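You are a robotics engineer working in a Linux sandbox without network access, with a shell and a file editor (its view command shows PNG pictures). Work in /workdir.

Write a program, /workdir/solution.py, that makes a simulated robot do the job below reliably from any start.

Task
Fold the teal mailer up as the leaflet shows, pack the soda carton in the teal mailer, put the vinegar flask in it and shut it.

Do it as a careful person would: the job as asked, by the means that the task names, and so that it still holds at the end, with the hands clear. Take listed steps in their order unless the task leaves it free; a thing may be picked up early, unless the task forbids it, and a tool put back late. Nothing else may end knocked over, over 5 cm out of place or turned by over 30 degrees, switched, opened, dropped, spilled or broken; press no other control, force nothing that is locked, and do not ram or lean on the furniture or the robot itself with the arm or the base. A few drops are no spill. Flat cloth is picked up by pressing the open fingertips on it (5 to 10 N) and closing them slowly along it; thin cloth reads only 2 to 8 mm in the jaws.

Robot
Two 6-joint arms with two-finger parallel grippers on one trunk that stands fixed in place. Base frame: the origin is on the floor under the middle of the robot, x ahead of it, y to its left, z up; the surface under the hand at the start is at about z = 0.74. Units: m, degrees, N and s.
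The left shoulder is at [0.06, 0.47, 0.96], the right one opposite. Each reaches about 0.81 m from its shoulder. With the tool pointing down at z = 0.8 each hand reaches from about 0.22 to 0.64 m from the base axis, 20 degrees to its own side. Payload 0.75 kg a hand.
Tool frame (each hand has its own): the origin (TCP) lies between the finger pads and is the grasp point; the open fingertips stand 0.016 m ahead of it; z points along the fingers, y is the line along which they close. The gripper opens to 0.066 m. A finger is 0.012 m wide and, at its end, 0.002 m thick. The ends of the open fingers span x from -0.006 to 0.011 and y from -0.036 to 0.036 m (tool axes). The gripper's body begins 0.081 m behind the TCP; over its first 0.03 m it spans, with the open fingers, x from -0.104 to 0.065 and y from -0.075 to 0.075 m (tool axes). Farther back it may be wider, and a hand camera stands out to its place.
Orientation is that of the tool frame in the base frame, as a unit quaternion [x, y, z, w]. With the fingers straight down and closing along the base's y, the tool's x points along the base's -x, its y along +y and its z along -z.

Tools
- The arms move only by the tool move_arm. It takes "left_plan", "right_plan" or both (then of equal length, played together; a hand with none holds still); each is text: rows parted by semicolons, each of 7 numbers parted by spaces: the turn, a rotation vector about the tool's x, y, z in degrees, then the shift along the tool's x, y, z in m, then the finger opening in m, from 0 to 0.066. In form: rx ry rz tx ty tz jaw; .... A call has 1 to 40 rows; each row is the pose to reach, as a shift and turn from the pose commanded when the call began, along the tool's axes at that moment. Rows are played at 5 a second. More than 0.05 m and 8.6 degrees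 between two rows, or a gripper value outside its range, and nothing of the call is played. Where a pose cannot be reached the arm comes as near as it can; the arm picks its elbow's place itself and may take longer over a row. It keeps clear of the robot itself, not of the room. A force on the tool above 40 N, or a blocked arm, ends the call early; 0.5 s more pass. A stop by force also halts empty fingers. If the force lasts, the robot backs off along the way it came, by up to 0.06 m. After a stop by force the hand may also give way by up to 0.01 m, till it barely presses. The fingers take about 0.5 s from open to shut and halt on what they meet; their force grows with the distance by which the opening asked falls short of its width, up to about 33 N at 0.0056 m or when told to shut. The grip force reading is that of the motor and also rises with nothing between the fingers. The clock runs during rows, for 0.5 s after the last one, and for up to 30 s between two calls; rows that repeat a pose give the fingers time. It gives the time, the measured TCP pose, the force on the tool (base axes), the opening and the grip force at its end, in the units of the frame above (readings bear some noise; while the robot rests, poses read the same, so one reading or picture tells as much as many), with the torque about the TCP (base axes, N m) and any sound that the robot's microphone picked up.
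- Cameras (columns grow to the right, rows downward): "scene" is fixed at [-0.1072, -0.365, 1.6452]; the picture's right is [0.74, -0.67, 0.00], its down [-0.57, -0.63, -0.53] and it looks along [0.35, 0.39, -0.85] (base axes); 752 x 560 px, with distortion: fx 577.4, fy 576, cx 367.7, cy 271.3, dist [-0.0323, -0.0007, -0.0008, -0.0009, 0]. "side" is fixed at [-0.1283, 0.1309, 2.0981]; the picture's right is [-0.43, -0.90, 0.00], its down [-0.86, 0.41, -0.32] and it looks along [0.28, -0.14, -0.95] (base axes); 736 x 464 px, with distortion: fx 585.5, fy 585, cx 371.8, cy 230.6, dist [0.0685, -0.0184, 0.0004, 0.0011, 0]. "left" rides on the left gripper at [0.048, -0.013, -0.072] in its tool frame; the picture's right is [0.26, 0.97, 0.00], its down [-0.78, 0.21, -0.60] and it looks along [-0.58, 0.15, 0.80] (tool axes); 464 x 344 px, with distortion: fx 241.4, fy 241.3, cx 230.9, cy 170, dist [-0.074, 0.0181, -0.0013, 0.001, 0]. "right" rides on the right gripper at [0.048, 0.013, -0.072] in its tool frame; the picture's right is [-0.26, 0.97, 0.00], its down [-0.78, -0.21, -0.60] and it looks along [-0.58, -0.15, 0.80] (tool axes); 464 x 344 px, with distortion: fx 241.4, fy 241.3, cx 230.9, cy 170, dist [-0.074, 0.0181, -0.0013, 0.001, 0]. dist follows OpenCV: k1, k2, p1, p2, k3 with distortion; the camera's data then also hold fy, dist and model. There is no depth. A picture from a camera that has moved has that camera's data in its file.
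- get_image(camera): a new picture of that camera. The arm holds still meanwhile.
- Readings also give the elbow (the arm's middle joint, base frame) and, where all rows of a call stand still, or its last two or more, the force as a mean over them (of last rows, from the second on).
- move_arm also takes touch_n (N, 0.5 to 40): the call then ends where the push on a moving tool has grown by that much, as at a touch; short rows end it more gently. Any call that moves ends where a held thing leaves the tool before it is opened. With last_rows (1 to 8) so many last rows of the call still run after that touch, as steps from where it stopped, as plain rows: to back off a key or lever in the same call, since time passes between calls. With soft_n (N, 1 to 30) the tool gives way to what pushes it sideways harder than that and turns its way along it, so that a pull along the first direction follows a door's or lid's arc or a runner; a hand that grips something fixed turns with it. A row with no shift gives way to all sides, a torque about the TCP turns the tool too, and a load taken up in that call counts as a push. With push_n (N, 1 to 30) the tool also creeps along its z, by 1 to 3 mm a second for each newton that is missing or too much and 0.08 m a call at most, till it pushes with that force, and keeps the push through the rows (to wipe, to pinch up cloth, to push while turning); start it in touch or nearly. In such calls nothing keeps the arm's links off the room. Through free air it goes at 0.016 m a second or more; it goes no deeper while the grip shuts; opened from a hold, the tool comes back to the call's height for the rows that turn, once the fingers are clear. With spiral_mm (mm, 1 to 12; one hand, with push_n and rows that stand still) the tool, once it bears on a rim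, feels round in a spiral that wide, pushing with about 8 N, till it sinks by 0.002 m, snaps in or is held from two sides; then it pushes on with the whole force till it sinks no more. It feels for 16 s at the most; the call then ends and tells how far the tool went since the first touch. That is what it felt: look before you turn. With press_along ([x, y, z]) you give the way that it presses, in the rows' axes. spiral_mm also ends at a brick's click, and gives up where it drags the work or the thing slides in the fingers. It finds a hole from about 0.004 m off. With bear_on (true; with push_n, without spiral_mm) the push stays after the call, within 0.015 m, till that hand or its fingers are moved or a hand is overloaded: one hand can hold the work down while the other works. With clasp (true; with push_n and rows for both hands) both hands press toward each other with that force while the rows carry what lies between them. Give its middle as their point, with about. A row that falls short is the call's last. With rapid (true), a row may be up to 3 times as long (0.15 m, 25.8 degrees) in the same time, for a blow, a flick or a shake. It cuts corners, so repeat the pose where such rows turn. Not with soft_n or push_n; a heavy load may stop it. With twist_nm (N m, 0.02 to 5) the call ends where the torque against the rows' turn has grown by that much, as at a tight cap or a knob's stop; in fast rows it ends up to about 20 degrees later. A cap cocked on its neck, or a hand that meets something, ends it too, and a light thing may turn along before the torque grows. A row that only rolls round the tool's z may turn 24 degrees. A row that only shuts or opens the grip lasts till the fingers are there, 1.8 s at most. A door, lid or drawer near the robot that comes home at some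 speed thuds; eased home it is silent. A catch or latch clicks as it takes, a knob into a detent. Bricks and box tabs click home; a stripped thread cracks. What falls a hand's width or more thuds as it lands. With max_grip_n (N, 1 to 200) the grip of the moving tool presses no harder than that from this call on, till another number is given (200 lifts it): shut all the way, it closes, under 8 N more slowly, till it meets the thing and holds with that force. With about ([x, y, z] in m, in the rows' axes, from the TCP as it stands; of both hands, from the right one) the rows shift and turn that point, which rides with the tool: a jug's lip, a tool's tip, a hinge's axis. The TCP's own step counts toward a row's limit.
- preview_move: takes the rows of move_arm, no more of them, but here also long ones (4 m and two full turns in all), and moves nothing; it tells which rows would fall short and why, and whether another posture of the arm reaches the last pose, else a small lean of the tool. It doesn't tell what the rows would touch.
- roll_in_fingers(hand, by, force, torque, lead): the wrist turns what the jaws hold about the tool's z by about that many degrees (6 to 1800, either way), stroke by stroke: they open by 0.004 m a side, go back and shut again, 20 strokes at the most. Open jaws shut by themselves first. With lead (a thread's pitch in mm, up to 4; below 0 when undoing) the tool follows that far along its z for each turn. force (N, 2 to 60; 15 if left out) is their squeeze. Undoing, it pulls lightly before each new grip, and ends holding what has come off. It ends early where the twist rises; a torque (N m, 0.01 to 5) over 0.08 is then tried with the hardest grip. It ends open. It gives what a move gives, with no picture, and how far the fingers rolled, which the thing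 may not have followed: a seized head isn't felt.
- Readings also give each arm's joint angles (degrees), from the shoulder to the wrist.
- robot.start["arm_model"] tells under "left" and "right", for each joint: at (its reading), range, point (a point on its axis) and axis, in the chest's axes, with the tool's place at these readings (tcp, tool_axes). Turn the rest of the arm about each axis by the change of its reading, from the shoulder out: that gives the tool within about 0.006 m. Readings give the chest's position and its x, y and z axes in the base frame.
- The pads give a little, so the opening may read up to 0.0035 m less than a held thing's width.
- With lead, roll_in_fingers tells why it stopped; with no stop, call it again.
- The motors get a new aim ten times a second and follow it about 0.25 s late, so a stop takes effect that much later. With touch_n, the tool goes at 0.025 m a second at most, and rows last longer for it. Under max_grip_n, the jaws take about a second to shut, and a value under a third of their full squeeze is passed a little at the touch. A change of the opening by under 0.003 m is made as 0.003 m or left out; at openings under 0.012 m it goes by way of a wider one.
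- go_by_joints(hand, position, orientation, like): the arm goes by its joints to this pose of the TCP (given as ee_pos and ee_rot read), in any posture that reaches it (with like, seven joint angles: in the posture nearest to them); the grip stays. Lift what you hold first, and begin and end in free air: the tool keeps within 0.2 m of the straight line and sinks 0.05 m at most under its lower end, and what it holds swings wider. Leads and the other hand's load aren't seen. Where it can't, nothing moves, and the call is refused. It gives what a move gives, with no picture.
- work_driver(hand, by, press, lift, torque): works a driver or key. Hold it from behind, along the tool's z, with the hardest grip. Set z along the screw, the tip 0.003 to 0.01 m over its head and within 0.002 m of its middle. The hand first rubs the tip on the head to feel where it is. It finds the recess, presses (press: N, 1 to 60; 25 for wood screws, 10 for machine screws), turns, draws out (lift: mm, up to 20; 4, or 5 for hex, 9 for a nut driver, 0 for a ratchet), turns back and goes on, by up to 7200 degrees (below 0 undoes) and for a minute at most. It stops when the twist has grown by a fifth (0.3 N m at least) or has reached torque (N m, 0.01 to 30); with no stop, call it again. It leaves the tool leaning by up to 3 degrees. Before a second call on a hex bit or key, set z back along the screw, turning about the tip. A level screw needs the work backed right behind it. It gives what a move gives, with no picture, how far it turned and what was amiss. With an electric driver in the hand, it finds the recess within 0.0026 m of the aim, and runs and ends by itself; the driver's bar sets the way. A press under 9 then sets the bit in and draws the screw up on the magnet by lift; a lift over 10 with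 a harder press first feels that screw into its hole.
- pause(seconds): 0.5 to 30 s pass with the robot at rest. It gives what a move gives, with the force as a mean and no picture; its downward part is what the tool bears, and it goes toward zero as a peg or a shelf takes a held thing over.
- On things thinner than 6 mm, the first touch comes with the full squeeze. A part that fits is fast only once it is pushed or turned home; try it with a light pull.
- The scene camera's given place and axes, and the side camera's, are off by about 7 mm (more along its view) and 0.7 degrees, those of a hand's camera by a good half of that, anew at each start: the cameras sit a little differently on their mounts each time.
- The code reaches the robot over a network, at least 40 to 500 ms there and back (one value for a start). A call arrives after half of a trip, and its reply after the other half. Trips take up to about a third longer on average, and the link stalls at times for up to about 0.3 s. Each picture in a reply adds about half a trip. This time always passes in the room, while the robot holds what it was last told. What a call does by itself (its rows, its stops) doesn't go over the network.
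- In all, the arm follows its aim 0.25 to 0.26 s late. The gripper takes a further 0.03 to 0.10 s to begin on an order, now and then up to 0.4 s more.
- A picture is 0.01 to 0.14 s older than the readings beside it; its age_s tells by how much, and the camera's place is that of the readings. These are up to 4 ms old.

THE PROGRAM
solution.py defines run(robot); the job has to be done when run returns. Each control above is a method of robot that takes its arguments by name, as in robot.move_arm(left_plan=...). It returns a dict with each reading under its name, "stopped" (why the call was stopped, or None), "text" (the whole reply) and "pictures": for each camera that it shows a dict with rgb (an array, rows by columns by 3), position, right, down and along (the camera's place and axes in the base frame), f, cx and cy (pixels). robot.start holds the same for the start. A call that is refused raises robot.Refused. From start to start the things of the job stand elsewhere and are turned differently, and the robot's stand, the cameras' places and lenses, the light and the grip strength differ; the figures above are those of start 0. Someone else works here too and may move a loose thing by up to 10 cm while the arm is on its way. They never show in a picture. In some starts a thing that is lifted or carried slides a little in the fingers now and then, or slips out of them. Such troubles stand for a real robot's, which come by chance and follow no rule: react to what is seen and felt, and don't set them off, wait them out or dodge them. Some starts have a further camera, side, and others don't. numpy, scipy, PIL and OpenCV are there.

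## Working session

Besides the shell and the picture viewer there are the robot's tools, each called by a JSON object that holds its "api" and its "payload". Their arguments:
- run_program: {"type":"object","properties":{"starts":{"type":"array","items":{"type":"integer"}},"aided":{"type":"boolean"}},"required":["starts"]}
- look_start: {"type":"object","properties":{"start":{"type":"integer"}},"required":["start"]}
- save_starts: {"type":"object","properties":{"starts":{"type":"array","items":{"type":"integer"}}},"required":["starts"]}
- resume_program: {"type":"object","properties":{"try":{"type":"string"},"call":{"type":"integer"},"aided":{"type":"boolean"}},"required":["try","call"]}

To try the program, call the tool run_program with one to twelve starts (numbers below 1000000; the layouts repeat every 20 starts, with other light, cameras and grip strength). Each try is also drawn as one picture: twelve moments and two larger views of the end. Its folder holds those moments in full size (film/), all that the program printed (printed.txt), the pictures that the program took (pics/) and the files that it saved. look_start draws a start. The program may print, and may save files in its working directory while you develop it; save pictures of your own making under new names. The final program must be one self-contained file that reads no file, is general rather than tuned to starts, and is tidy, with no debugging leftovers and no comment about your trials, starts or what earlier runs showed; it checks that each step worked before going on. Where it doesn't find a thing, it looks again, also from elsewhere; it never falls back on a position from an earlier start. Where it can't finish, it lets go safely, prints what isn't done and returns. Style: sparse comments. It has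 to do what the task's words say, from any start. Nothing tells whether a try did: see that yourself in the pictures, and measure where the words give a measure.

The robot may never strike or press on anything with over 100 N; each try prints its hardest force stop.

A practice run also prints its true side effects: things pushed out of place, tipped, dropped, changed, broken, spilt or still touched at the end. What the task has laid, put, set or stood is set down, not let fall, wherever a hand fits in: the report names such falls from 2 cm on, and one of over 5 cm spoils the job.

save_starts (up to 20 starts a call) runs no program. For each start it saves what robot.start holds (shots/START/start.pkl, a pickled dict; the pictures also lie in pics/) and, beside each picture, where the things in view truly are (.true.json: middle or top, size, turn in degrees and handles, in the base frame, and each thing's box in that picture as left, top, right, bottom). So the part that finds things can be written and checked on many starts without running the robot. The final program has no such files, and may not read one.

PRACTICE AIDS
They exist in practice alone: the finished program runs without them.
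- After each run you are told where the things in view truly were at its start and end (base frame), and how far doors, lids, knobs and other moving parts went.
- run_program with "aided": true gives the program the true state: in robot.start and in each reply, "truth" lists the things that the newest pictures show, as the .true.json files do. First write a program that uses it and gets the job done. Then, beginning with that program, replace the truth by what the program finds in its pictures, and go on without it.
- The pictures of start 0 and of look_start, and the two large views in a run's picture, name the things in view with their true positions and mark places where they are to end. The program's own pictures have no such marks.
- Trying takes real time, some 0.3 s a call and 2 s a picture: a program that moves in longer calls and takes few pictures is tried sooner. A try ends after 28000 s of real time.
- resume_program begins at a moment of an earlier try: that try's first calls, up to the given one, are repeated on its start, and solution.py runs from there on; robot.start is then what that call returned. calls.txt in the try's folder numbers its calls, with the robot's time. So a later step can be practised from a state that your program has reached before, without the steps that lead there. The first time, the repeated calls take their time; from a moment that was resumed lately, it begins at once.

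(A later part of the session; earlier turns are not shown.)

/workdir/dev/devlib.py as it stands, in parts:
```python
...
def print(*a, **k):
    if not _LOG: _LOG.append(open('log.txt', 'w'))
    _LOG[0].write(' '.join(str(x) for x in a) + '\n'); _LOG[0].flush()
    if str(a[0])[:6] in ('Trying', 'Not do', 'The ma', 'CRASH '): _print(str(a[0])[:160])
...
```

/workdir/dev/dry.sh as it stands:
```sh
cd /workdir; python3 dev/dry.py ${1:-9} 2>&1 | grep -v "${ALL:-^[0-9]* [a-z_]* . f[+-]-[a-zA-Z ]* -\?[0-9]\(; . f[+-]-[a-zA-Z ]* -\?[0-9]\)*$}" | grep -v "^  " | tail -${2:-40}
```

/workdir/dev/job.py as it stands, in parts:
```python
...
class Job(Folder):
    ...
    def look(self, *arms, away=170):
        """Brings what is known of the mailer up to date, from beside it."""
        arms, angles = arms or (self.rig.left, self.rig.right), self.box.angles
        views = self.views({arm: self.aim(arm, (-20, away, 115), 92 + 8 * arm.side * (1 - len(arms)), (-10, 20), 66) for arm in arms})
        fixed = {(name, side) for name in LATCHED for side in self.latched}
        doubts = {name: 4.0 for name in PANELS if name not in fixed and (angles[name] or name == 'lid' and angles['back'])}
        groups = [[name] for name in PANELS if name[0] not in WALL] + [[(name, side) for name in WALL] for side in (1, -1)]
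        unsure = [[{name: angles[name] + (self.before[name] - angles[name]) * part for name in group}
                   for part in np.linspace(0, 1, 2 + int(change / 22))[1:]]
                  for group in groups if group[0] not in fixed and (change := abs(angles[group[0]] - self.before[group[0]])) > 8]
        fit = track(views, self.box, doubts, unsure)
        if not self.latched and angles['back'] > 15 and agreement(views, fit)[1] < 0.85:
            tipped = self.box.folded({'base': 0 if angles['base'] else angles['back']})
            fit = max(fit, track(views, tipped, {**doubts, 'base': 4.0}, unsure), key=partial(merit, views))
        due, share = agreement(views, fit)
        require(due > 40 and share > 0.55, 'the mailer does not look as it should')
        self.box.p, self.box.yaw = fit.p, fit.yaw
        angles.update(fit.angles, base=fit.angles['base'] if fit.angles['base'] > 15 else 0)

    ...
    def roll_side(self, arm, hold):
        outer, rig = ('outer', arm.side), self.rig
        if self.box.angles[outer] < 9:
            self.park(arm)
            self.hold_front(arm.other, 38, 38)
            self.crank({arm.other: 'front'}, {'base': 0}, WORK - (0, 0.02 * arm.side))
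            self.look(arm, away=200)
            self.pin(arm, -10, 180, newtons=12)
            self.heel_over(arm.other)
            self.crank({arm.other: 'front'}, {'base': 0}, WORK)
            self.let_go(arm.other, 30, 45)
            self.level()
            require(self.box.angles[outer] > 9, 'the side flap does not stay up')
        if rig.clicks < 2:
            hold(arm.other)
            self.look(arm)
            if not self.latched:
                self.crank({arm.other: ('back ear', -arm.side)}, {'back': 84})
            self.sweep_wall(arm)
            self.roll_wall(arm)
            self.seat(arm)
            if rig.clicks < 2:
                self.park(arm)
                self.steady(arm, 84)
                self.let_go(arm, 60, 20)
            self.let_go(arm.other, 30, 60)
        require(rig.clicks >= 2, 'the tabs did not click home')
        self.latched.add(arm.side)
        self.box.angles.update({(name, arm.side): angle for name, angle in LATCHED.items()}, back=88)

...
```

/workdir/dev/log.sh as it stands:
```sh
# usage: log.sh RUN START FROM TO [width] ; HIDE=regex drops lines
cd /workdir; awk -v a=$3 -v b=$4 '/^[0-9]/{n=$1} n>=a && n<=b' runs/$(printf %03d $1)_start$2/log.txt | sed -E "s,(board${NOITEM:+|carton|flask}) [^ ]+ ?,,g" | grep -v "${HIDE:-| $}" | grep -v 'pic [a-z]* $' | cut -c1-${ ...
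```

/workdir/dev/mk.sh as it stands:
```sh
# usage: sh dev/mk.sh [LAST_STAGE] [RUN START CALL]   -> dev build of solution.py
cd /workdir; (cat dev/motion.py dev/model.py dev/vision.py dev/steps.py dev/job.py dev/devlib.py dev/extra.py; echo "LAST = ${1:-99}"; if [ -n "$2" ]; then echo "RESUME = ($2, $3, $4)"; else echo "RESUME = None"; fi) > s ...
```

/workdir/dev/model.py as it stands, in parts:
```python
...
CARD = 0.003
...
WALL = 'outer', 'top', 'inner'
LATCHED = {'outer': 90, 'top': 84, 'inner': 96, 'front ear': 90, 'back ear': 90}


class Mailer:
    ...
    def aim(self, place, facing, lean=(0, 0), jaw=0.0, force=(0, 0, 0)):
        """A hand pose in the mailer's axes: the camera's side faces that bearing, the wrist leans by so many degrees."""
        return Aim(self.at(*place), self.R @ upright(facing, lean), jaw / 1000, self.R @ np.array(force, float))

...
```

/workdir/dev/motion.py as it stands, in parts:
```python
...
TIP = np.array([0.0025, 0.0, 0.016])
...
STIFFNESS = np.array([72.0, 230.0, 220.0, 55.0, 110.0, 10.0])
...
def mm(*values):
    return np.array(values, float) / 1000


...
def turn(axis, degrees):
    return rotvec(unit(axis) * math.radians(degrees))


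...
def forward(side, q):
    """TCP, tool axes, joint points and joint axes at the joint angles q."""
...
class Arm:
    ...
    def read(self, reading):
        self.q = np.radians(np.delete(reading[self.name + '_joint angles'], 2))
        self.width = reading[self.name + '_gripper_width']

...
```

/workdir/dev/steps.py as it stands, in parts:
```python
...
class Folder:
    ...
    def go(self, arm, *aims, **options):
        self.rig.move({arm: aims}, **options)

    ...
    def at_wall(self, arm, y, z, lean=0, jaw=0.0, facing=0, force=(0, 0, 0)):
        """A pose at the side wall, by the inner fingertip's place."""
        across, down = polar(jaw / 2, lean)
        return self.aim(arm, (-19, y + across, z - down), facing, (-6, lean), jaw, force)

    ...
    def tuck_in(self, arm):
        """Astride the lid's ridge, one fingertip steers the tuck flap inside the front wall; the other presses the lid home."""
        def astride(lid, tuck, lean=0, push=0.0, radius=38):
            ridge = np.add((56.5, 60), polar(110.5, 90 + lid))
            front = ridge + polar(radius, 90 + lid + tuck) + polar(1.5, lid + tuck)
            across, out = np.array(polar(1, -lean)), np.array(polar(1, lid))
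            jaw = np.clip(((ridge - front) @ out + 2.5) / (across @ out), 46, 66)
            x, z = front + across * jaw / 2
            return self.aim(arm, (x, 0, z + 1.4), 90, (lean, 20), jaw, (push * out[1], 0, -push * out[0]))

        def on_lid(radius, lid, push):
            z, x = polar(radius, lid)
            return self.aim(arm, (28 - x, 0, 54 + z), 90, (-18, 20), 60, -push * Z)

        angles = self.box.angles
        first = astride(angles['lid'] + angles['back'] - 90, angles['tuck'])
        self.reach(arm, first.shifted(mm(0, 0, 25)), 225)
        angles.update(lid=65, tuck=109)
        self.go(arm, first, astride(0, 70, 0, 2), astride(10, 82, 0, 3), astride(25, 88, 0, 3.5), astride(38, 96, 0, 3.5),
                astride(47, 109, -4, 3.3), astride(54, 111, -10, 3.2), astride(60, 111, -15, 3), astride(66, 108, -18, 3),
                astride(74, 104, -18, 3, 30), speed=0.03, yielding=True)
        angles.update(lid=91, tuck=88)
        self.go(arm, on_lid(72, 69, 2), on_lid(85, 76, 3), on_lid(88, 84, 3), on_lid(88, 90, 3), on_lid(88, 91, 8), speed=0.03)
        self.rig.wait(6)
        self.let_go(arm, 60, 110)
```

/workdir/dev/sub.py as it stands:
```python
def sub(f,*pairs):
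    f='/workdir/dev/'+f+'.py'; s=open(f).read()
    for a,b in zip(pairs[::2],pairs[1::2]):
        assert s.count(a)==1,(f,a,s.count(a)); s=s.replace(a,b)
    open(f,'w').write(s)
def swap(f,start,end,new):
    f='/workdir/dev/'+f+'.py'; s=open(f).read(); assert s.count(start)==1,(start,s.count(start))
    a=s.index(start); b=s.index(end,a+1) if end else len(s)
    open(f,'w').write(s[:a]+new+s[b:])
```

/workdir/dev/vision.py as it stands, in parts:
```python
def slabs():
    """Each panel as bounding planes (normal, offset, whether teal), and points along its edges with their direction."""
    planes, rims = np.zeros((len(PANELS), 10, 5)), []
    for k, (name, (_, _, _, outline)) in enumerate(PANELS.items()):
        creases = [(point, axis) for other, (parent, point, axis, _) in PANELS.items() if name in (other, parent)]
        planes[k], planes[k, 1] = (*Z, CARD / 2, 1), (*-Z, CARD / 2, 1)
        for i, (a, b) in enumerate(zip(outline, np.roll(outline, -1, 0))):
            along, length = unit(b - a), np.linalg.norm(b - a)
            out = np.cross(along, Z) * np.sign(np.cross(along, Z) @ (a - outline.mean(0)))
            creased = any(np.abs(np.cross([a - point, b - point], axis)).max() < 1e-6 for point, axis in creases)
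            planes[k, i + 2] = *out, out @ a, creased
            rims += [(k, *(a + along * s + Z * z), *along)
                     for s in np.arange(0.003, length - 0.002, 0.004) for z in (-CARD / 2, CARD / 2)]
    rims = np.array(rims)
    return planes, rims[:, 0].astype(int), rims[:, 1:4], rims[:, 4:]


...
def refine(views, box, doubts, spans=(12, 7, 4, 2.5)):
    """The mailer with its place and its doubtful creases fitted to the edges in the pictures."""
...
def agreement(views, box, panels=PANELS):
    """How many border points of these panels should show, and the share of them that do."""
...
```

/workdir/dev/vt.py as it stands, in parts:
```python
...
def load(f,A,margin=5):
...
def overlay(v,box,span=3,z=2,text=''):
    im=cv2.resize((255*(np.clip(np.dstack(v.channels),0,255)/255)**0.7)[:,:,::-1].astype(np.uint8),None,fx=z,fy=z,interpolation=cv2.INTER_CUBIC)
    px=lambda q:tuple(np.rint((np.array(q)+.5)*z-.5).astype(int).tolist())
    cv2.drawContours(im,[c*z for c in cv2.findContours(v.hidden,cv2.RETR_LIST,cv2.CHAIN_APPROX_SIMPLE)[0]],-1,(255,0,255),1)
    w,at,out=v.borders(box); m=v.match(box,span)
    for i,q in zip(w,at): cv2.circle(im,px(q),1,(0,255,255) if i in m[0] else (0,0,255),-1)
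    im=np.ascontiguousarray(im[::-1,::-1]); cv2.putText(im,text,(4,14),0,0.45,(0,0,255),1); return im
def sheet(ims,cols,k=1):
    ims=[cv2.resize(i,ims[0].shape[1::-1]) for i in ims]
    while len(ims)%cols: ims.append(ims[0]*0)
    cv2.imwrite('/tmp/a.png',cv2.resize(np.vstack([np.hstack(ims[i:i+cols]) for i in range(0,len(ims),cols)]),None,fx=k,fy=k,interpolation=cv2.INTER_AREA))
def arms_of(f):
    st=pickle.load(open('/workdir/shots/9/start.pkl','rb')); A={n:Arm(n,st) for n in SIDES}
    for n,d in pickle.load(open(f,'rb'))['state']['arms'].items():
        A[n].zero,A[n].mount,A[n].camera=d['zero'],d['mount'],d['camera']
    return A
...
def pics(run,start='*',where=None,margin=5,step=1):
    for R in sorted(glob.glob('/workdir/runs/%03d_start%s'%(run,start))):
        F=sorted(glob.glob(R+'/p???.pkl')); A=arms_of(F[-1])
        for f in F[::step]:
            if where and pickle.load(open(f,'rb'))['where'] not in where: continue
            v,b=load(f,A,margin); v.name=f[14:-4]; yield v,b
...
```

```bash
cd /workdir; NOITEM=1 HIDE=xx sh dev/log.sh 57 14 256 268 170; echo; NOITEM=1 sh dev/log.sh 57 29 393 404 170 | grep LOOK; cat > /tmp/s.py <<'E'
exec(open('/workdir/dev/vt.py').read())
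for R in sorted(glob.glob('/workdir/runs/057_start*')):
    H={h[0]:h for h in pickle.load(open(R+'/hist.pkl','rb'))}; out=[]
    for l in open(R+'/log.txt'):
        if ' tuck_in l -25' in l:
            n,name,r,st=H[int(l.split()[0])]; a=pickle.loads(st)['arms']['left']; aim=a['aim'][1]
            q=np.radians(np.delete(r['left_joint angles'],2)); p,M,P,A=forward(1,q+a['zero']); p=p+M@TIP
            J=np.cross(A,p-P).T; C=J@np.diag(1/STIFFNESS)@J.T
            out.append('%s %s'%(aim['force']+np.linalg.solve(C,aim['p']-p), np.degrees(q-a['wanted'])))
    print(R[14:],*out)
print(C*1000)
E
python3 /tmp/s.py; for d in runs/057_*; do grep -E "sweep_wall r|roll_wall r" $d/log.txt | sed -E "s,(board|carton|flask|box) [^ ]+ ?,,g" | cut -c1-110 | tail -n +2; echo; done
```

```text
256 LOOK lr 365,0,0.9 err 2.2,4.3,0.7 ag 429 0.98 Ro 17(16) Rt -3(-0) Ri 2(0) 1s
257 reach l -21,90,75 e 0,0,0 F -1,2,2 w 34.8/0 | 
258 take l -15,90,35 e -1,0,0 F -1,-1,2 w 34.8/0 | 
259 grip l -15,90,35 e -1,0,-1 F -1,1,4 w 8.4/33 | Li 95 box 364,-4,0.5
260 bear l -15,90,35 e -1,0,-1 F 2,-5,8 w 8.4/33 | 
261 look r -20,-170,115 e -1,-1,-2 F -6,-4,0 w 66.0/0 | 
262 LOOK r 367,1,0.8 err 3.0,5.7,0.4 ag 248 0.97 Ro 17(16) Rt -6(-0) Ri 7(0) 0s
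263 reach r -19,-228,12 e 3,1,0 F 1,1,3 w 0.0/23 | 
264 sweep_wall r -19,-83,99 e 1,-4,-2 F -6,-10,2 w 0.0/23 | Ri 8 Rt 11 Ro 90 Rfe 90 Rbe 90 box 361,-5,-1.0
265 sweep_wall r -19,-92,51 e 0,-1,3 F -5,-9,12 w 32.2/0 | Rt 86 Li 94 Ri 25 Rfe 89 Ro 82 Rbe 92
266 roll_wall r -19,-84,12 e -1,1,32 F 2,5,-2 w 36.6/0 | Rt 91 Ri 32 Ro 87 Rbe 89 box 358,-6,-2.0
266   !! stopped : stopped in row 5 (right hand): the force on the tool passed its limit at 40 N (the readings are from after the stop); the commanded pose is now the mea
Trying to roll in the right wall: a move ended early: stopped in row 5 (right hand): the force on the tool passed its limit at 40 N (the readings are from after the stop)
267 let_go l -18,88,34 e 0,1,0 F 2,-3,1 w 28.6/0 | Rt 90
268 let_go l -26,88,89 e 2,1,1 F 0,1,-6 w 28.6/0 | 

396 LOOK lr 360,-4,1.0 err 0.6,-1.3,-0.2 ag 579 0.54 FRONT 107(91) LID 53(53) TUCK 54(52) 5s
403 LOOK lr 360,-4,1.0 err 0.7,-1.1,-0.2 ag 562 0.56 FRONT 111(91) LID 53(53) TUCK 54(52) Lw 95(92) 5s
057_start12 [ 1.6 -1.2 -5.5] [-0.7 -0.7 -0.3 -0.3 -0.2 -0.6]
057_start14 [ 1.3 -0.7 -4.5] [-0.7 -0.5 -0.4 -0.4 -0.1 -0.3]
057_start16 [ 1.   0.3 -4.1] [-0.5 -0.4 -0.6 -0.7  0.1  0.1]
057_start17 [ 0.4  0.  -5.7] [-0.9 -0.6 -0.9 -0.1  0.3 -0.6]
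057_start19 [ 1.5 -0.6 -4.4] [-0.7 -0.4 -0.6 -0.1  0.3 -0.4] [-0.8  3.2 -1.5] [-0.6 -0.2 -0.5 -0.5 -0.4 -0. ]
057_start20 [ 0.   1.3 -3.4] [-0.7 -0.3 -0.8 -0.3  0.3 -0.2]
057_start29 [-0.4  1.3 -4.1] [-0.9 -0.4 -0.8 -0.3  0.2 -0.2] [-0.7  2.2 -1.5] [-0.9 -0.2 -0.6  0.   0.  -0.7]
057_start8 [-0.   1.1 -3.5] [-0.8 -0.4 -0.6 -0.6 -0.1 -0. ]
[[ 3.4  1.5  0.5]
 [ 1.5  2.  -0.9]
 [ 0.5 -0.9  1.9]]
287 sweep_wall r -19,-92,51 e 0,0,1 F -5,-7,10 w 33.1/1 | Rt 86 Ri 31 Rfe 89 Ro 84 Rbe 89 
288 roll_wall r -19,-84,12 e 2,0,4 F -5,-10,6 w 27.4/4 | Ri 60 Rfe 90 Ro 90 Rt 99 Rbe 90

265 sweep_wall r -19,-92,51 e 0,-1,3 F -5,-9,12 w 32.2/0 | Rt 86 Li 94 Ri 25 Rfe 89 Ro 82 Rbe 92
266 roll_wall r -19,-84,12 e -1,1,32 F 2,5,-2 w 36.6/0 | Rt 91 Ri 32 Ro 87 Rbe 89 
284 sweep_wall r -19,-73,60 e -1,-2,0 F -5,-8,3 w 62.8/0 | Ri 22 Rt 64 Ro 84 Rbe 89
285 sweep_wall r -19,-92,51 e -2,0,3 F -6,-8,11 w 33.6/0 | Rt 74 Ri 41 Ro 77
286 roll_wall r -19,-84,12 e 1,1,5 F -5,-10,6 w 27.0/3 | Rfe 90 Ri 60 Ro 90 Rt 99 Rbe 90 

275 sweep_wall r -19,-92,51 e 0,-1,1 F -4,-8,11 w 34.9/0 | Rt 88 Ri 23 Rfe 89 Ro 83 Rbe 89
276 roll_wall r -19,-84,12 e 1,1,3 F -1,-5,8 w 25.1/26 | Rfe 90 Ri 63 Ro 90 Rt 97 Rbe 90

287 sweep_wall r -19,-92,51 e 1,-1,0 F -5,-6,9 w 35.0/1 | Rt 82 Ri 36 Ro 84 Rbe 89 
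288 roll_wall r -19,-83,12 e 3,-2,2 F -5,-9,8 w 26.9/5 | Ri 61 Ro 90 Rt 98 Rbe 90

288 sweep_wall r -19,-92,51 e 1,1,3 F -4,-5,10 w 33.6/1 | Rt 89 Ri 20 Ro 84 Rfe 89 Rbe 96
289 roll_wall r -19,-84,12 e 2,0,4 F -5,-10,8 w 25.9/3 | Ri 62 Rfe 90 Ro 89 Rt 98 Rbe 89

268 sweep_wall r -19,-92,51 e 0,-1,0 F -5,-8,10 w 33.2/0 | Rt 86 Ri 30 Ro 84 Rbe 89 
269 roll_wall r -19,-84,12 e 1,0,2 F -6,-11,7 w 26.8/3 | Ri 61 Ro 90 Rt 98 Rbe 90 

265 sweep_wall r -19,-92,51 e 0,0,3 F -5,-7,10 w 33.3/1 | Rt 92 Ri 15 Ro 84 Rbe 89
266 roll_wall r -19,-84,12 e 3,1,6 F -4,-8,9 w 25.6/5 | Ri 60 Ro 90 Rt 98 Rbe 90 

266 sweep_wall r -19,-92,51 e 0,-2,2 F -4,-6,11 w 33.3/0 | Rt 84 Ri 33 Ro 84 Rfe 89 
267 roll_wall r -19,-83,12 e 1,0,2 F -5,-8,6 w 27.4/2 | Rfe 90 Ri 61 Ro 90 Rt 98 Rbe 91
```

```bash
cd /workdir; grep -n "def on_flap" -A5 keep/054/steps.py | tail -3; grep -n "push(" keep/054/steps.py; for d in runs/054_*; do echo $d; grep -E "sweep_wall |roll_wall |passed its" $d/log.txt | grep -v ",99 e\|Trying" | sed -E "s,(board|carton|flask|box) [^ ]+ ?,,g" | cut -c1-100; done; for d in runs/057_*; do grep -E "sweep_wall l -19,92" $d/log.txt | sed -E "s,(board|carton|flask|box) [^ ]+ ?,,g" | cut -c1-110; done
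```

```text
167-        y = 93 - radius * s + 2 * c
168-        return self.at_wall(arm, y, 60.5 + radius * c + 2 * s, lean, 101 - y, facing, (0, -push * c, -push * s))
169-
181:            bend = [push(26, 12, 24, 6), push(22, 40, 24, 6), push(20, 65, 22, 4)]
187:        self.go(arm, *bend, push(18, 90, 18), push(18, 112, 15), speed=0.009, yielding=True)
runs/054_start1
215 sweep_wall l -19,88,52 e 2,-3,6 F -5,6,10 w 24.8/2 | Lt 92 Rbe 92 Li 9 Lo 86 Lfe 94 
216 roll_wall l -19,83,12 e 2,-7,6 F -4,7,6 w 27.5/1 | Li 63 Lo 89 Lfe 89 Lt 98 FRONT 87 
287 sweep_wall r -19,-88,52 e -1,5,11 F -9,-8,19 w 25.0/0 | Rt 68 Ri 11
288 roll_wall r -19,-84,12 e 0,-1,3 F -5,-10,8 w 25.2/4 | Ri 63 Ro 89 Rt 98
runs/054_start10
215 sweep_wall l -19,88,52 e 2,-5,7 F -4,3,13 w 25.3/2 | Lt 93 Rbe 98 Lo 88 Li 8 Lbe 89 Lfe 98 
216 roll_wall l -19,83,12 e 1,-10,6 F -2,1,7 w 27.6/3 | Li 63 Lo 89 Rbe 97 Lt 98 Lfe 89 
287 sweep_wall r -19,-88,52 e -1,2,0 F -4,-3,7 w 26.0/1 | Rt 99 Ri 14 Ro 88 Rbe 89 
288 roll_wall r -19,-84,12 e 3,1,3 F -5,-9,6 w 26.2/3 | Ri 63 Ro 89 Rt 98 Rbe 90
runs/054_start2
193 sweep_wall l -19,88,52 e 0,-4,6 F -5,7,12 w 25.7/2 | Lt 92 Rbe 93 Li 9 Lo 85 Lfe 89 Lbe 96 
194 roll_wall l -19,84,12 e 1,-10,7 F -2,2,5 w 26.7/1 | Li 63 Lo 89 Lt 98 Lbe 89 BACK 87 
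259 sweep_wall r -19,-88,52 e 0,7,12 F -8,-10,20 w 24.8/0 | Rt 68 Ri 11 
260 roll_wall r -19,-84,12 e 10,12,53 F 4,6,3 w 31.4/2 | Rt 75 Ri 9 Rfe 101 Ro 91 Rbe 99 FRONT 90 
260   !! stopped : stopped in row 6 (right hand): the force on the tool passed its limit at 40 N (th
288 sweep_wall r -19,-73,60 e 1,-2,-1 F -4,-9,3 w 62.4/0 | Rt 70 Ri 7 Rfe 90 Ro 90 Rbe 90
289 sweep_wall r -19,-88,52 e 1,0,3 F -6,-8,12 w 27.1/3 | Rt 90 Ri 19 Rfe 89 Ro 82 Rbe 88
290 roll_wall r -19,-84,12 e 0,2,2 F -4,-8,6 w 26.4/2 | Rfe 90 Ri 62 Ro 89 Rt 98 Rbe 90
runs/054_start3
216 sweep_wall l -19,88,52 e 0,-3,5 F -6,5,11 w 26.0/2 | Lt 93 Rbe 94 Li 9 Lo 86 Ro 1 Lfe 97 Lbe 89 
217 roll_wall l -19,84,12 e 0,-7,5 F -4,5,5 w 27.6/1 | Li 62 Lo 89 Lfe 90 Lt 98 
282 sweep_wall r -19,-88,52 e -1,-2,2 F -7,-8,13 w 25.1/0 | Rt 91 Ri 17 Rfe 89 Ro 83 
283 roll_wall r -19,-83,12 e -1,1,2 F -4,-7,3 w 27.3/1 | Rfe 90 Ri 60 Ro 89 Rt 98 Rbe 89 
runs/054_start4
202 sweep_wall l -19,88,52 e 0,-5,6 F -6,5,13 w 26.4/2 | Lt 90 Rbe 93 Li 12 Lo 86 Lbe 96 
203 roll_wall l -19,84,12 e 1,-7,5 F -3,2,5 w 27.6/2 | Li 64 Lo 89 Lfe 89 Lt 97 Lbe 89 BACK 86 
274 sweep_wall r -19,-88,52 e -1,6,12 F -9,-7,21 w 26.4/0 | Rt 68 Ri 10
275 roll_wall r -19,-84,12 e 4,9,53 F 4,6,0 w 35.2/1 | Rt 72 Ri 9 Rfe 96 Ro 91 Rbe 94 
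275   !! stopped : stopped in row 5 (right hand): the force on the tool passed its limit at 40 N (th
303 sweep_wall r -19,-73,60 e 2,-2,-1 F -5,-7,3 w 64.0/0 | Rt 68 Ri 7 Rfe 90 Ro 90 Rbe 90
304 sweep_wall r -19,-88,52 e 1,-1,4 F -5,-8,13 w 26.0/0 | Rt 92 Ri 14 Rfe 89 Ro 81 Rbe 89
305 roll_wall r -19,-84,12 e -1,3,2 F -4,-6,3 w 26.8/1 | Rfe 90 Ri 62 Ro 89 Rt 98 Rbe 90 FRONT 90 
runs/054_start7
202 sweep_wall l -19,88,52 e 0,-6,6 F -4,4,13 w 24.4/2 | Lt 89 Rbe 95 Li 11 Lo 88 Lfe 89 Lbe 95 
203 roll_wall l -19,84,12 e -1,-10,5 F -4,4,6 w 27.0/2 | Li 69 Lo 89 Lt 94 Lbe 89 BACK 85 
274 sweep_wall r -19,-88,52 e 1,1,1 F -4,-5,6 w 27.4/2 | Rt 95 Ri 12 Ro 87 Rbe 89
275 roll_wall r -19,-84,12 e 4,1,5 F -4,-8,5 w 26.6/1 | Ri 61 Ro 89 Rt 98 Rbe 90 
215 sweep_wall l -19,92,51 e 1,-3,5 F -4,5,11 w 32.9/2 | Lt 92 Rbe 94 Lo 87 Li 9 Lfe 100 Lbe 89 
193 sweep_wall l -19,92,51 e -1,-4,6 F -5,5,11 w 33.6/1 | Lt 92 Rbe 94 Li 10 Lo 85 Lfe 89 Lbe 97 BACK 86 
202 sweep_wall l -19,92,51 e 0,-4,6 F -5,5,12 w 32.5/2 | Lt 92 Rbe 95 Li 10 Lo 85 Ro 1 Lbe 96 BACK 86 
215 sweep_wall l -19,92,51 e 0,-2,5 F -5,4,11 w 35.0/2 | Lt 93 Rbe 94 Lo 85 Li 9 Lfe 93 
215 sweep_wall l -19,92,51 e 1,-3,5 F -4,5,10 w 32.6/2 | Lt 92 Rbe 93 Li 9 Lo 86 Ro 1 Lfe 98 Lbe 89 BACK 86 
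202 sweep_wall l -19,92,51 e 0,-4,5 F -4,5,10 w 33.2/2 | Lt 92 Rbe 95 Lo 87 Li 9 Ro 1 Lfe 98 Lbe 89 
193 sweep_wall l -19,92,51 e 2,0,3 F -5,5,10 w 34.9/1 | Lt 94 Rbe 94 Lo 85 Li 9 Ro 1 Lfe 93 Lbe 89 
194 sweep_wall l -19,92,51 e 0,-3,5 F -5,5,11 w 32.9/2 | Lt 93 Rbe 95 Li 10 Lo 85 Lfe 95 Lbe 93 BACK 86 
```

```bash
cd /workdir; cat > /tmp/e.py <<'E'
exec(open('dev/sub.py').read())
sub('steps', """        y = 93 - radius * s + 2 * c
        return self.at_wall(arm, y, 60.5 + radius * c + 2 * s, lean, 109 - y, facing,""",
"""        y, outer = 93 - radius * s + 2 * c, np.interp(degrees, (65, 90, 112), (109, 101, 97))
        return self.at_wall(arm, y, 60.5 + radius * c + 2 * s, lean, outer - y, facing,""",
"def astride(lid, tuck, lean=0, push=0.0, radius=38):", "def astride(lid, tuck, lean=0, push=0.0, radius=38, press=0.0):",
"""            return self.aim(arm, (x, 0, z + 1.4), 90, (lean, 20), jaw, (push * out[1], 0, -push * out[0]))""",
"""            return self.aim(arm, (x, 0, z + 1.4), 90, (lean, 20), jaw, turn(Y, -lid) @ (-press, 0, -push))""",
"astride(74, 104, -18, 3, 30), speed=0.03", "astride(74, 104, -18, 3, 30), *[astride(74, 104, -18, 3, 30, 4.7)] * 3, speed=0.03",
"""        self.go(arm, on_lid(72, 69, 2), on_lid(85, 76, 3), on_lid(88, 84, 3), on_lid(88, 90, 3), on_lid(88, 91, 8), speed=0.03)""",
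"""        self.go(arm, on_lid(72, 72, 4.5), on_lid(85, 78, 4), on_lid(88, 85, 4), on_lid(88, 90, 4), on_lid(88, 91, 8),
                speed=0.03, yielding=True)""")
E
python3 /tmp/e.py; python3 - <<'E'
exec(open('/workdir/dev/vt.py').read())
print(turn(Y,-74)@(-4.7,0,-3), turn(Y,-74)@(0,0,-3))
R='/workdir/runs/057_start29'; A=arms_of(R+'/p403.pkl'); ims=[]
for n in (402,403):
    v,b=load(R+'/p%03d.pkl'%n,A); b.p=v.d['state']['box']['p']; b.yaw=v.d['state']['box']['yaw']
    print(agreement([v],b), {k:round(a) for k,a in b.angles.items() if isinstance(k,str)}); ims.append(overlay(v,b))
sheet(ims,2,0.8)
E
```

```text
[ 1.6  0.  -5.3] [ 2.9  0.  -0.8]
(np.int64(268), np.float64(0.664179104477612)) {'base': 0, 'front': 91, 'back': 91, 'lid': 53, 'tuck': 52}
(np.int64(185), np.float64(0.5837837837837838)) {'base': 0, 'front': 91, 'back': 91, 'lid': 53, 'tuck': 52}
```

View /tmp/a.png

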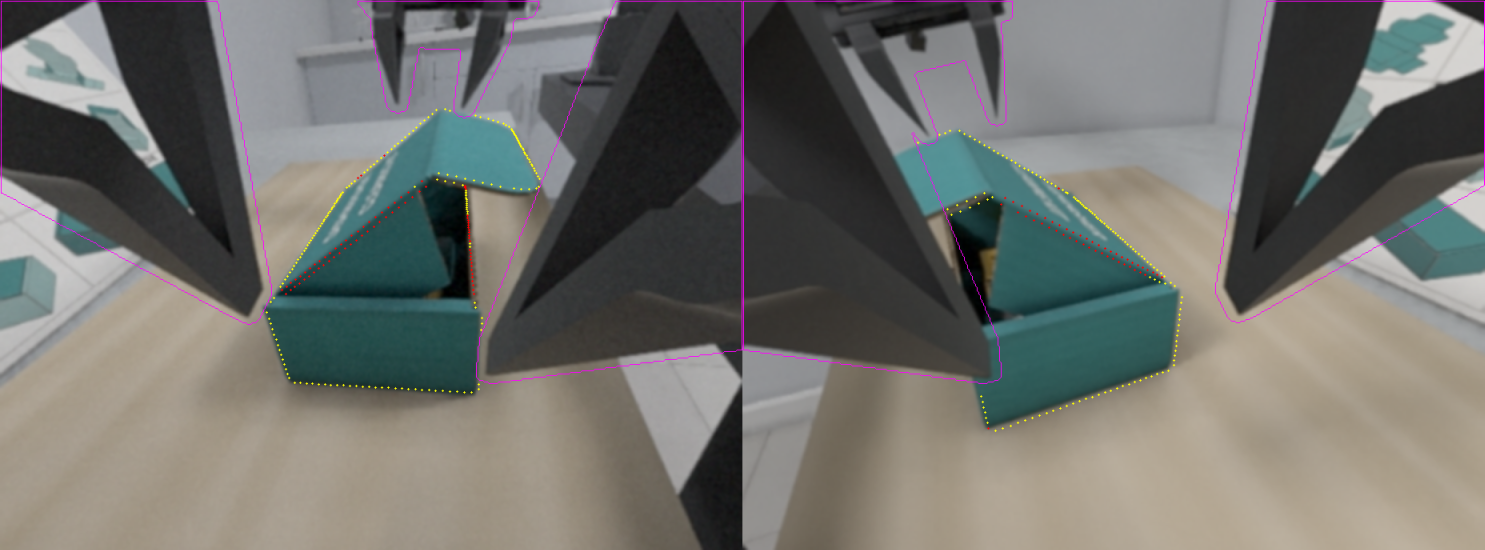

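```bash
cd /workdir; cat > /tmp/s.py <<'E'
exec(open('/workdir/dev/vt.py').read())
import collections
res=collections.defaultdict(list)
for s in (29,8):
  for v,b in pics(57,s,('look',)):
    st=v.d['state']; b.p=b.p+mm(*{29:(1,-1,1.2),8:(-2.4,5.2,-0.2)}[s]); b=refine([v],b,{})
    res[st['stage']].append(agreement([v],b)[1])
print(*('%d:%.2f/%.2f'%(k,np.mean(r),min(r)) for k,r in res.items()))
E
python3 /tmp/s.py; cat > /tmp/e.py <<'E'
exec(open('dev/sub.py').read())
sub('vision', ".max() < 1e-6 for point", ".max() < CARD for point")
sub('job', "fixed = {(name, side) for name in LATCHED for side in self.latched}", "fixed = {name for side in self.latched for name in latched_angles(side)}",
"self.box.angles.update({(name, arm.side): angle for name, angle in LATCHED.items()}, back=88)", "self.box.angles.update(latched_angles(arm.side))")
sub('model', """LATCHED = {'outer': 90, 'top': 84, 'inner': 96, 'front ear': 90, 'back ear': 90}
""", """

def latched_angles(side):
    angles = {'outer': 90, 'top': 84, 'inner': 96, 'front ear': 90, 'back ear': 90}
    return {'front': 90, 'back': 89, **{(name, side): angle for name, angle in angles.items()}}
""")
E
python3 /tmp/e.py; python3 /tmp/s.py; sh dev/mk.sh; sh dev/dry.sh 9 6
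```

```text
0:0.90/0.85 1:0.91/0.83 2:0.92/0.83 3:0.97/0.89 4:0.91/0.82 5:0.92/0.85 6:0.98/0.97 7:0.91/0.74 8:0.93/0.73 9:0.96/0.84 10:0.99/0.96 11:0.99/0.98 12:0.88/0.65
0:0.90/0.85 1:0.91/0.83 2:0.92/0.82 3:0.97/0.91 4:0.92/0.85 5:0.93/0.85 6:0.98/0.97 7:0.91/0.74 8:0.93/0.74 9:0.96/0.84 10:0.98/0.93 11:0.97/0.91 12:0.94/0.81
201 steady r rail-wingR 5; r f+-outerR 2; r f+-topR -1; r f+-innerR -1; r f--outerR 2; r f--topR -1; r f--innerR -1
220 set_down l cam-lid 10
239 set_down r cam-lid 10
278 crank left JOINTS q5min 16 q3min 63 margins [114.  35.  50.  37.  56. 104.]
The mailer is folded, packed and shut.
dry ok 972 s 292 calls
```

```bash
cd /workdir; tail -2 solution.py
```

```text
LAST = 99
RESUME = None
```

{"api": "run_program", "payload": {"starts": [21,22,23,24,25,27,30,33,35,38], "aided": true}}

```text
start 21: the program ran to its end; ended at 1034 s after 415 calls; force stops 0; side effects: none; picture: runs/058_start21/film.png
truly, at the start (base frame, m): teal mailer middle [0.342, 0.03, 0.75], turned -90.0 degrees; soda carton middle [0.341, 0.353, 0.764], turned -56.0 degrees; teal mailer inside top [0.346, 0.03, 0.752], turned -90.0 degrees; vinegar flask middle [0.408, -0.262, 0.761], turned -134.0 degrees; teal mailer left inner wall middle [0.342, 0.218, 0.75], turned to -0.0 degrees (shut 90.0, open 0.0); teal mailer left wall top middle [0.342, 0.186, 0.75], turned to -0.0 degrees (shut 90.0, open 0.0); teal mailer left back ear middle [0.427, 0.145, 0.75], turned to 0.0 degrees (shut 90.0, open 0.0); teal mailer left outer wall middle [0.342, 0.153, 0.75], turned to 0.0 degrees (shut 90.0, open 0.0); teal mailer left lid wing middle [0.513, 0.134, 0.75], turned to 0.0 degrees (shut 90.0, open 0.0); teal mailer left front ear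 middle [0.257, 0.145, 0.75], turned to -0.0 degrees (shut 90.0, open 0.0); teal mailer right front ear middle [0.257, -0.085, 0.75], turned to -0.0 degrees (shut 90.0, open 0.0); teal mailer right outer wall middle [0.342, -0.093, 0.75], turned to 0.0 degrees (shut 90.0, open 0.0); teal mailer right wall top middle [0.342, -0.126, 0.75], turned to -0.0 degrees (shut 90.0, open 0.0); teal mailer right inner wall middle [0.342, -0.158, 0.75], turned to -0.0 degrees (shut 90.0, open 0.0); teal mailer back wall middle [0.428, 0.03, 0.75], turned to -0.0 degrees (shut 90.0, open 0.0); teal mailer front wall middle [0.256, 0.03, 0.75], turned to 0.0 degrees (shut 90.0, open 0.0)
truly, at the end (base frame, m): teal mailer middle [0.358, -0.002, 0.75], turned -91.0 degrees; soda carton middle [0.363, 0.03, 0.767], turned 180.0 degrees; vinegar flask middle [0.36, -0.038, 0.764], turned -1.0 degrees; teal mailer left wall top middle [0.36, 0.088, 0.81], turned to 81.5 degrees (shut 90.0, open 0.0); teal mailer right wall top middle [0.356, -0.092, 0.81], turned to 81.1 degrees (shut 90.0, open 0.0); teal mailer left outer wall middle [0.36, 0.091, 0.78], turned to 89.6 degrees (shut 90.0, open 0.0); teal mailer left front ear middle [0.328, 0.089, 0.779], turned to 89.5 degrees (shut 90.0, open 0.0); teal mailer right outer wall middle [0.356, -0.096, 0.78], turned to 89.6 degrees (shut 90.0, open 0.0); teal mailer left inner wall middle [0.36, 0.084, 0.782], turned to 97.7 degrees (shut 90.0, open 0.0); teal mailer left lid wing middle [0.36, 0.079, 0.786], turned to 92.4 degrees (shut 90.0, open 0.0); teal mailer right front ear middle [0.324, -0.092, 0.779], turned to 89.5 degrees (shut 90.0, open 0.0); teal mailer right inner wall middle [0.356, -0.088, 0.782], turned to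 98.1 degrees (shut 90.0, open 0.0); teal mailer right lid wing middle [0.357, -0.083, 0.786], turned to 93.1 degrees (shut 90.0, open 0.0); teal mailer left back ear middle [0.391, 0.087, 0.778], turned to 89.5 degrees (shut 90.0, open 0.0); teal mailer lid middle [0.358, -0.002, 0.807], turned to 91.1 degrees (shut 90.0, open 0.0); teal mailer tuck flap middle [0.304, -0.001, 0.779], turned to 88.4 degrees (shut 90.0, open 0.0)
truly, parts that move: teal mailer left inner wall turns from 90 (shut) to 0 (open) degrees: -0 at the start, -0 to 109.4 on the way, 97.7 at the end; teal mailer left wall top turns from 90 (shut) to 0 (open) degrees: -0 at the start, -0.2 to 97 on the way, 81.5 at the end; teal mailer left back ear turns from 90 (shut) to 0 (open) degrees: 0 at the start, 0 to 171 on the way, 89.5 at the end; teal mailer left outer wall turns from 90 (shut) to 0 (open) degrees: 0 at the start, -1.3 to 90.3 on the way, 89.6 at the end; teal mailer left lid wing turns from 90 (shut) to 0 (open) degrees: 0 at the start, 0 to 168.5 on the way, 92.4 at the end; teal mailer left front ear turns from 90 (shut) to 0 (open) degrees: -0 at the start, -23.9 to 169.7 on the way, 89.5 at the end; teal mailer right front ear turns from 90 (shut) to 0 (open) degrees: -0 at the start, -23.9 to 172 on the way, 89.5 at the end; teal mailer right outer wall turns from 90 (shut) to 0 (open) degrees: 0 at the start, -1.4 to 90.4 on the way, 89.6 at the end
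The mailer is folded, packed and shut.

start 22: the program ran to its end; ended at 1221 s after 474 calls; force stops 0; side effects: none; picture: runs/058_start22/film.png
truly, at the start (base frame, m): teal mailer middle [0.342, -0.02, 0.75], turned -90.0 degrees; soda carton middle [0.39, 0.328, 0.764], turned -5.0 degrees; teal mailer inside top [0.346, -0.02, 0.752], turned -90.0 degrees; vinegar flask middle [0.429, -0.343, 0.761], turned -8.0 degrees; teal mailer right wall top middle [0.342, -0.176, 0.75], turned to -0.0 degrees (shut 90.0, open 0.0); teal mailer right inner wall middle [0.342, -0.208, 0.75], turned to -0.0 degrees (shut 90.0, open 0.0); teal mailer right outer wall middle [0.342, -0.143, 0.75], turned to 0.0 degrees (shut 90.0, open 0.0); teal mailer right back ear middle [0.427, -0.135, 0.75], turned to 0.0 degrees (shut 90.0, open 0.0); teal mailer right front ear middle [0.257, -0.135, 0.75], turned to -0.0 degrees (shut 90.0, open 0.0); teal mailer right lid wing middle [0.513, -0.124, 0.75], turned to 0.0 degrees (shut 90.0, open 0.0); teal mailer back wall middle [0.428, -0.02, 0.75], turned to -0.0 degrees (shut 90.0, open 0.0); cleaning kit board middle [0.42, -0.02, 0.744], turned -90.0 degrees; teal mailer front wall middle [0.256, -0.02, 0.75], turned to 0.0 degrees (shut 90.0, open 0.0); teal mailer lid middle [0.512, -0.02, 0.75], turned to -0.0 degrees (shut 90.0, open 0.0); teal mailer left wall top middle [0.342, 0.136, 0.75], turned to -0.0 degrees (shut 90.0, open 0.0); teal mailer left inner wall middle [0.342, 0.168, 0.75], turned to -0.0 degrees (shut 90.0, open 0.0)
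truly, at the end (base frame, m): teal mailer middle [0.361, 0.007, 0.75], turned -92.0 degrees; soda carton middle [0.37, 0.037, 0.767], turned 178.0 degrees; teal mailer inside top [0.365, 0.007, 0.752], turned -92.0 degrees; vinegar flask middle [0.365, -0.03, 0.764], turned -2.0 degrees; teal mailer left wall top middle [0.365, 0.097, 0.81], turned to 81.2 degrees (shut 90.0, open 0.0); teal mailer right wall top middle [0.357, -0.083, 0.81], turned to 80.8 degrees (shut 90.0, open 0.0); teal mailer left outer wall middle [0.365, 0.101, 0.78], turned to 89.6 degrees (shut 90.0, open 0.0); teal mailer left front ear middle [0.333, 0.099, 0.779], turned to 89.5 degrees (shut 90.0, open 0.0); teal mailer left inner wall middle [0.365, 0.094, 0.782], turned to 98.0 degrees (shut 90.0, open 0.0); teal mailer right outer wall middle [0.357, -0.086, 0.78], turned to 89.6 degrees (shut 90.0, open 0.0); teal mailer left lid wing middle [0.365, 0.088, 0.786], turned to 93.7 degrees (shut 90.0, open 0.0); teal mailer right front ear middle [0.326, -0.082, 0.779], turned to 89.5 degrees (shut 90.0, open 0.0); teal mailer right inner wall middle [0.358, -0.079, 0.782], turned to 98.4 degrees (shut 90.0, open 0.0); teal mailer right lid wing middle [0.358, -0.07, 0.786], turned to 102.2 degrees (shut 90.0, open 0.0); teal mailer left back ear middle [0.396, 0.096, 0.778], turned to 89.5 degrees (shut 90.0, open 0.0); teal mailer right back ear middle [0.388, -0.084, 0.778], turned to 89.5 degrees (shut 90.0, open 0.0)
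truly, parts that move: teal mailer right wall top turns from 90 (shut) to 0 (open) degrees: -0 at the start, -0.1 to 94.5 on the way, 80.8 at the end; teal mailer right inner wall turns from 90 (shut) to 0 (open) degrees: -0 at the start, -0 to 109.8 on the way, 98.4 at the end; teal mailer right outer wall turns from 90 (shut) to 0 (open) degrees: 0 at the start, -0.4 to 90.4 on the way, 89.6 at the end; teal mailer right back ear turns from 90 (shut) to 0 (open) degrees: 0 at the start, 0 to 170.3 on the way, 89.5 at the end; teal mailer right front ear turns from 90 (shut) to 0 (open) degrees: -0 at the start, -27.9 to 172 on the way, 89.5 at the end; teal mailer right lid wing turns from 90 (shut) to 0 (open) degrees: 0 at the start, 0 to 172 on the way, 102.2 at the end; teal mailer back wall turns from 90 (shut) to 0 (open) degrees: -0 at the start, -0 to 91.2 on the way, 91.2 at the end; teal mailer front wall turns from 90 (shut) to 0 (open) degrees: 0 at the start, 0 to 146.6 on the way, 89.2 at the end
Trying to pack the soda carton: the left hand missed its hold.
Trying to fold the right wing: the wing does not stay in.
Trying to fold the right wing: the wing does not stay in.
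Trying to fold the right wing: the wing does not stay in.
The mailer is folded, packed and shut.

start 23: the program ran to its end; ended at 1100 s after 450 calls; force stops 0; side effects: none; picture: runs/058_start23/film.png
truly, at the start (base frame, m): teal mailer middle [0.342, 0.08, 0.75], turned -90.0 degrees; soda carton middle [0.439, 0.368, 0.764], turned 65.0 degrees; teal mailer inside top [0.346, 0.08, 0.752], turned -90.0 degrees; vinegar flask middle [0.309, -0.242, 0.761], turned 150.0 degrees; teal mailer right wall top middle [0.342, -0.076, 0.75], turned to -0.0 degrees (shut 90.0, open 0.0); teal mailer right inner wall middle [0.342, -0.108, 0.75], turned to -0.0 degrees (shut 90.0, open 0.0); teal mailer right outer wall middle [0.342, -0.043, 0.75], turned to 0.0 degrees (shut 90.0, open 0.0); teal mailer left inner wall middle [0.342, 0.268, 0.75], turned to -0.0 degrees (shut 90.0, open 0.0); teal mailer right back ear middle [0.427, -0.035, 0.75], turned to 0.0 degrees (shut 90.0, open 0.0); teal mailer left wall top middle [0.342, 0.236, 0.75], turned to -0.0 degrees (shut 90.0, open 0.0); teal mailer left back ear middle [0.427, 0.195, 0.75], turned to 0.0 degrees (shut 90.0, open 0.0); teal mailer right front ear middle [0.257, -0.035, 0.75], turned to -0.0 degrees (shut 90.0, open 0.0); teal mailer left outer wall middle [0.342, 0.203, 0.75], turned to 0.0 degrees (shut 90.0, open 0.0); teal mailer left lid wing middle [0.513, 0.184, 0.75], turned to 0.0 degrees (shut 90.0, open 0.0); teal mailer right lid wing middle [0.513, -0.024, 0.75], turned to 0.0 degrees (shut 90.0, open 0.0); teal mailer back wall middle [0.428, 0.08, 0.75], turned to -0.0 degrees (shut 90.0, open 0.0)
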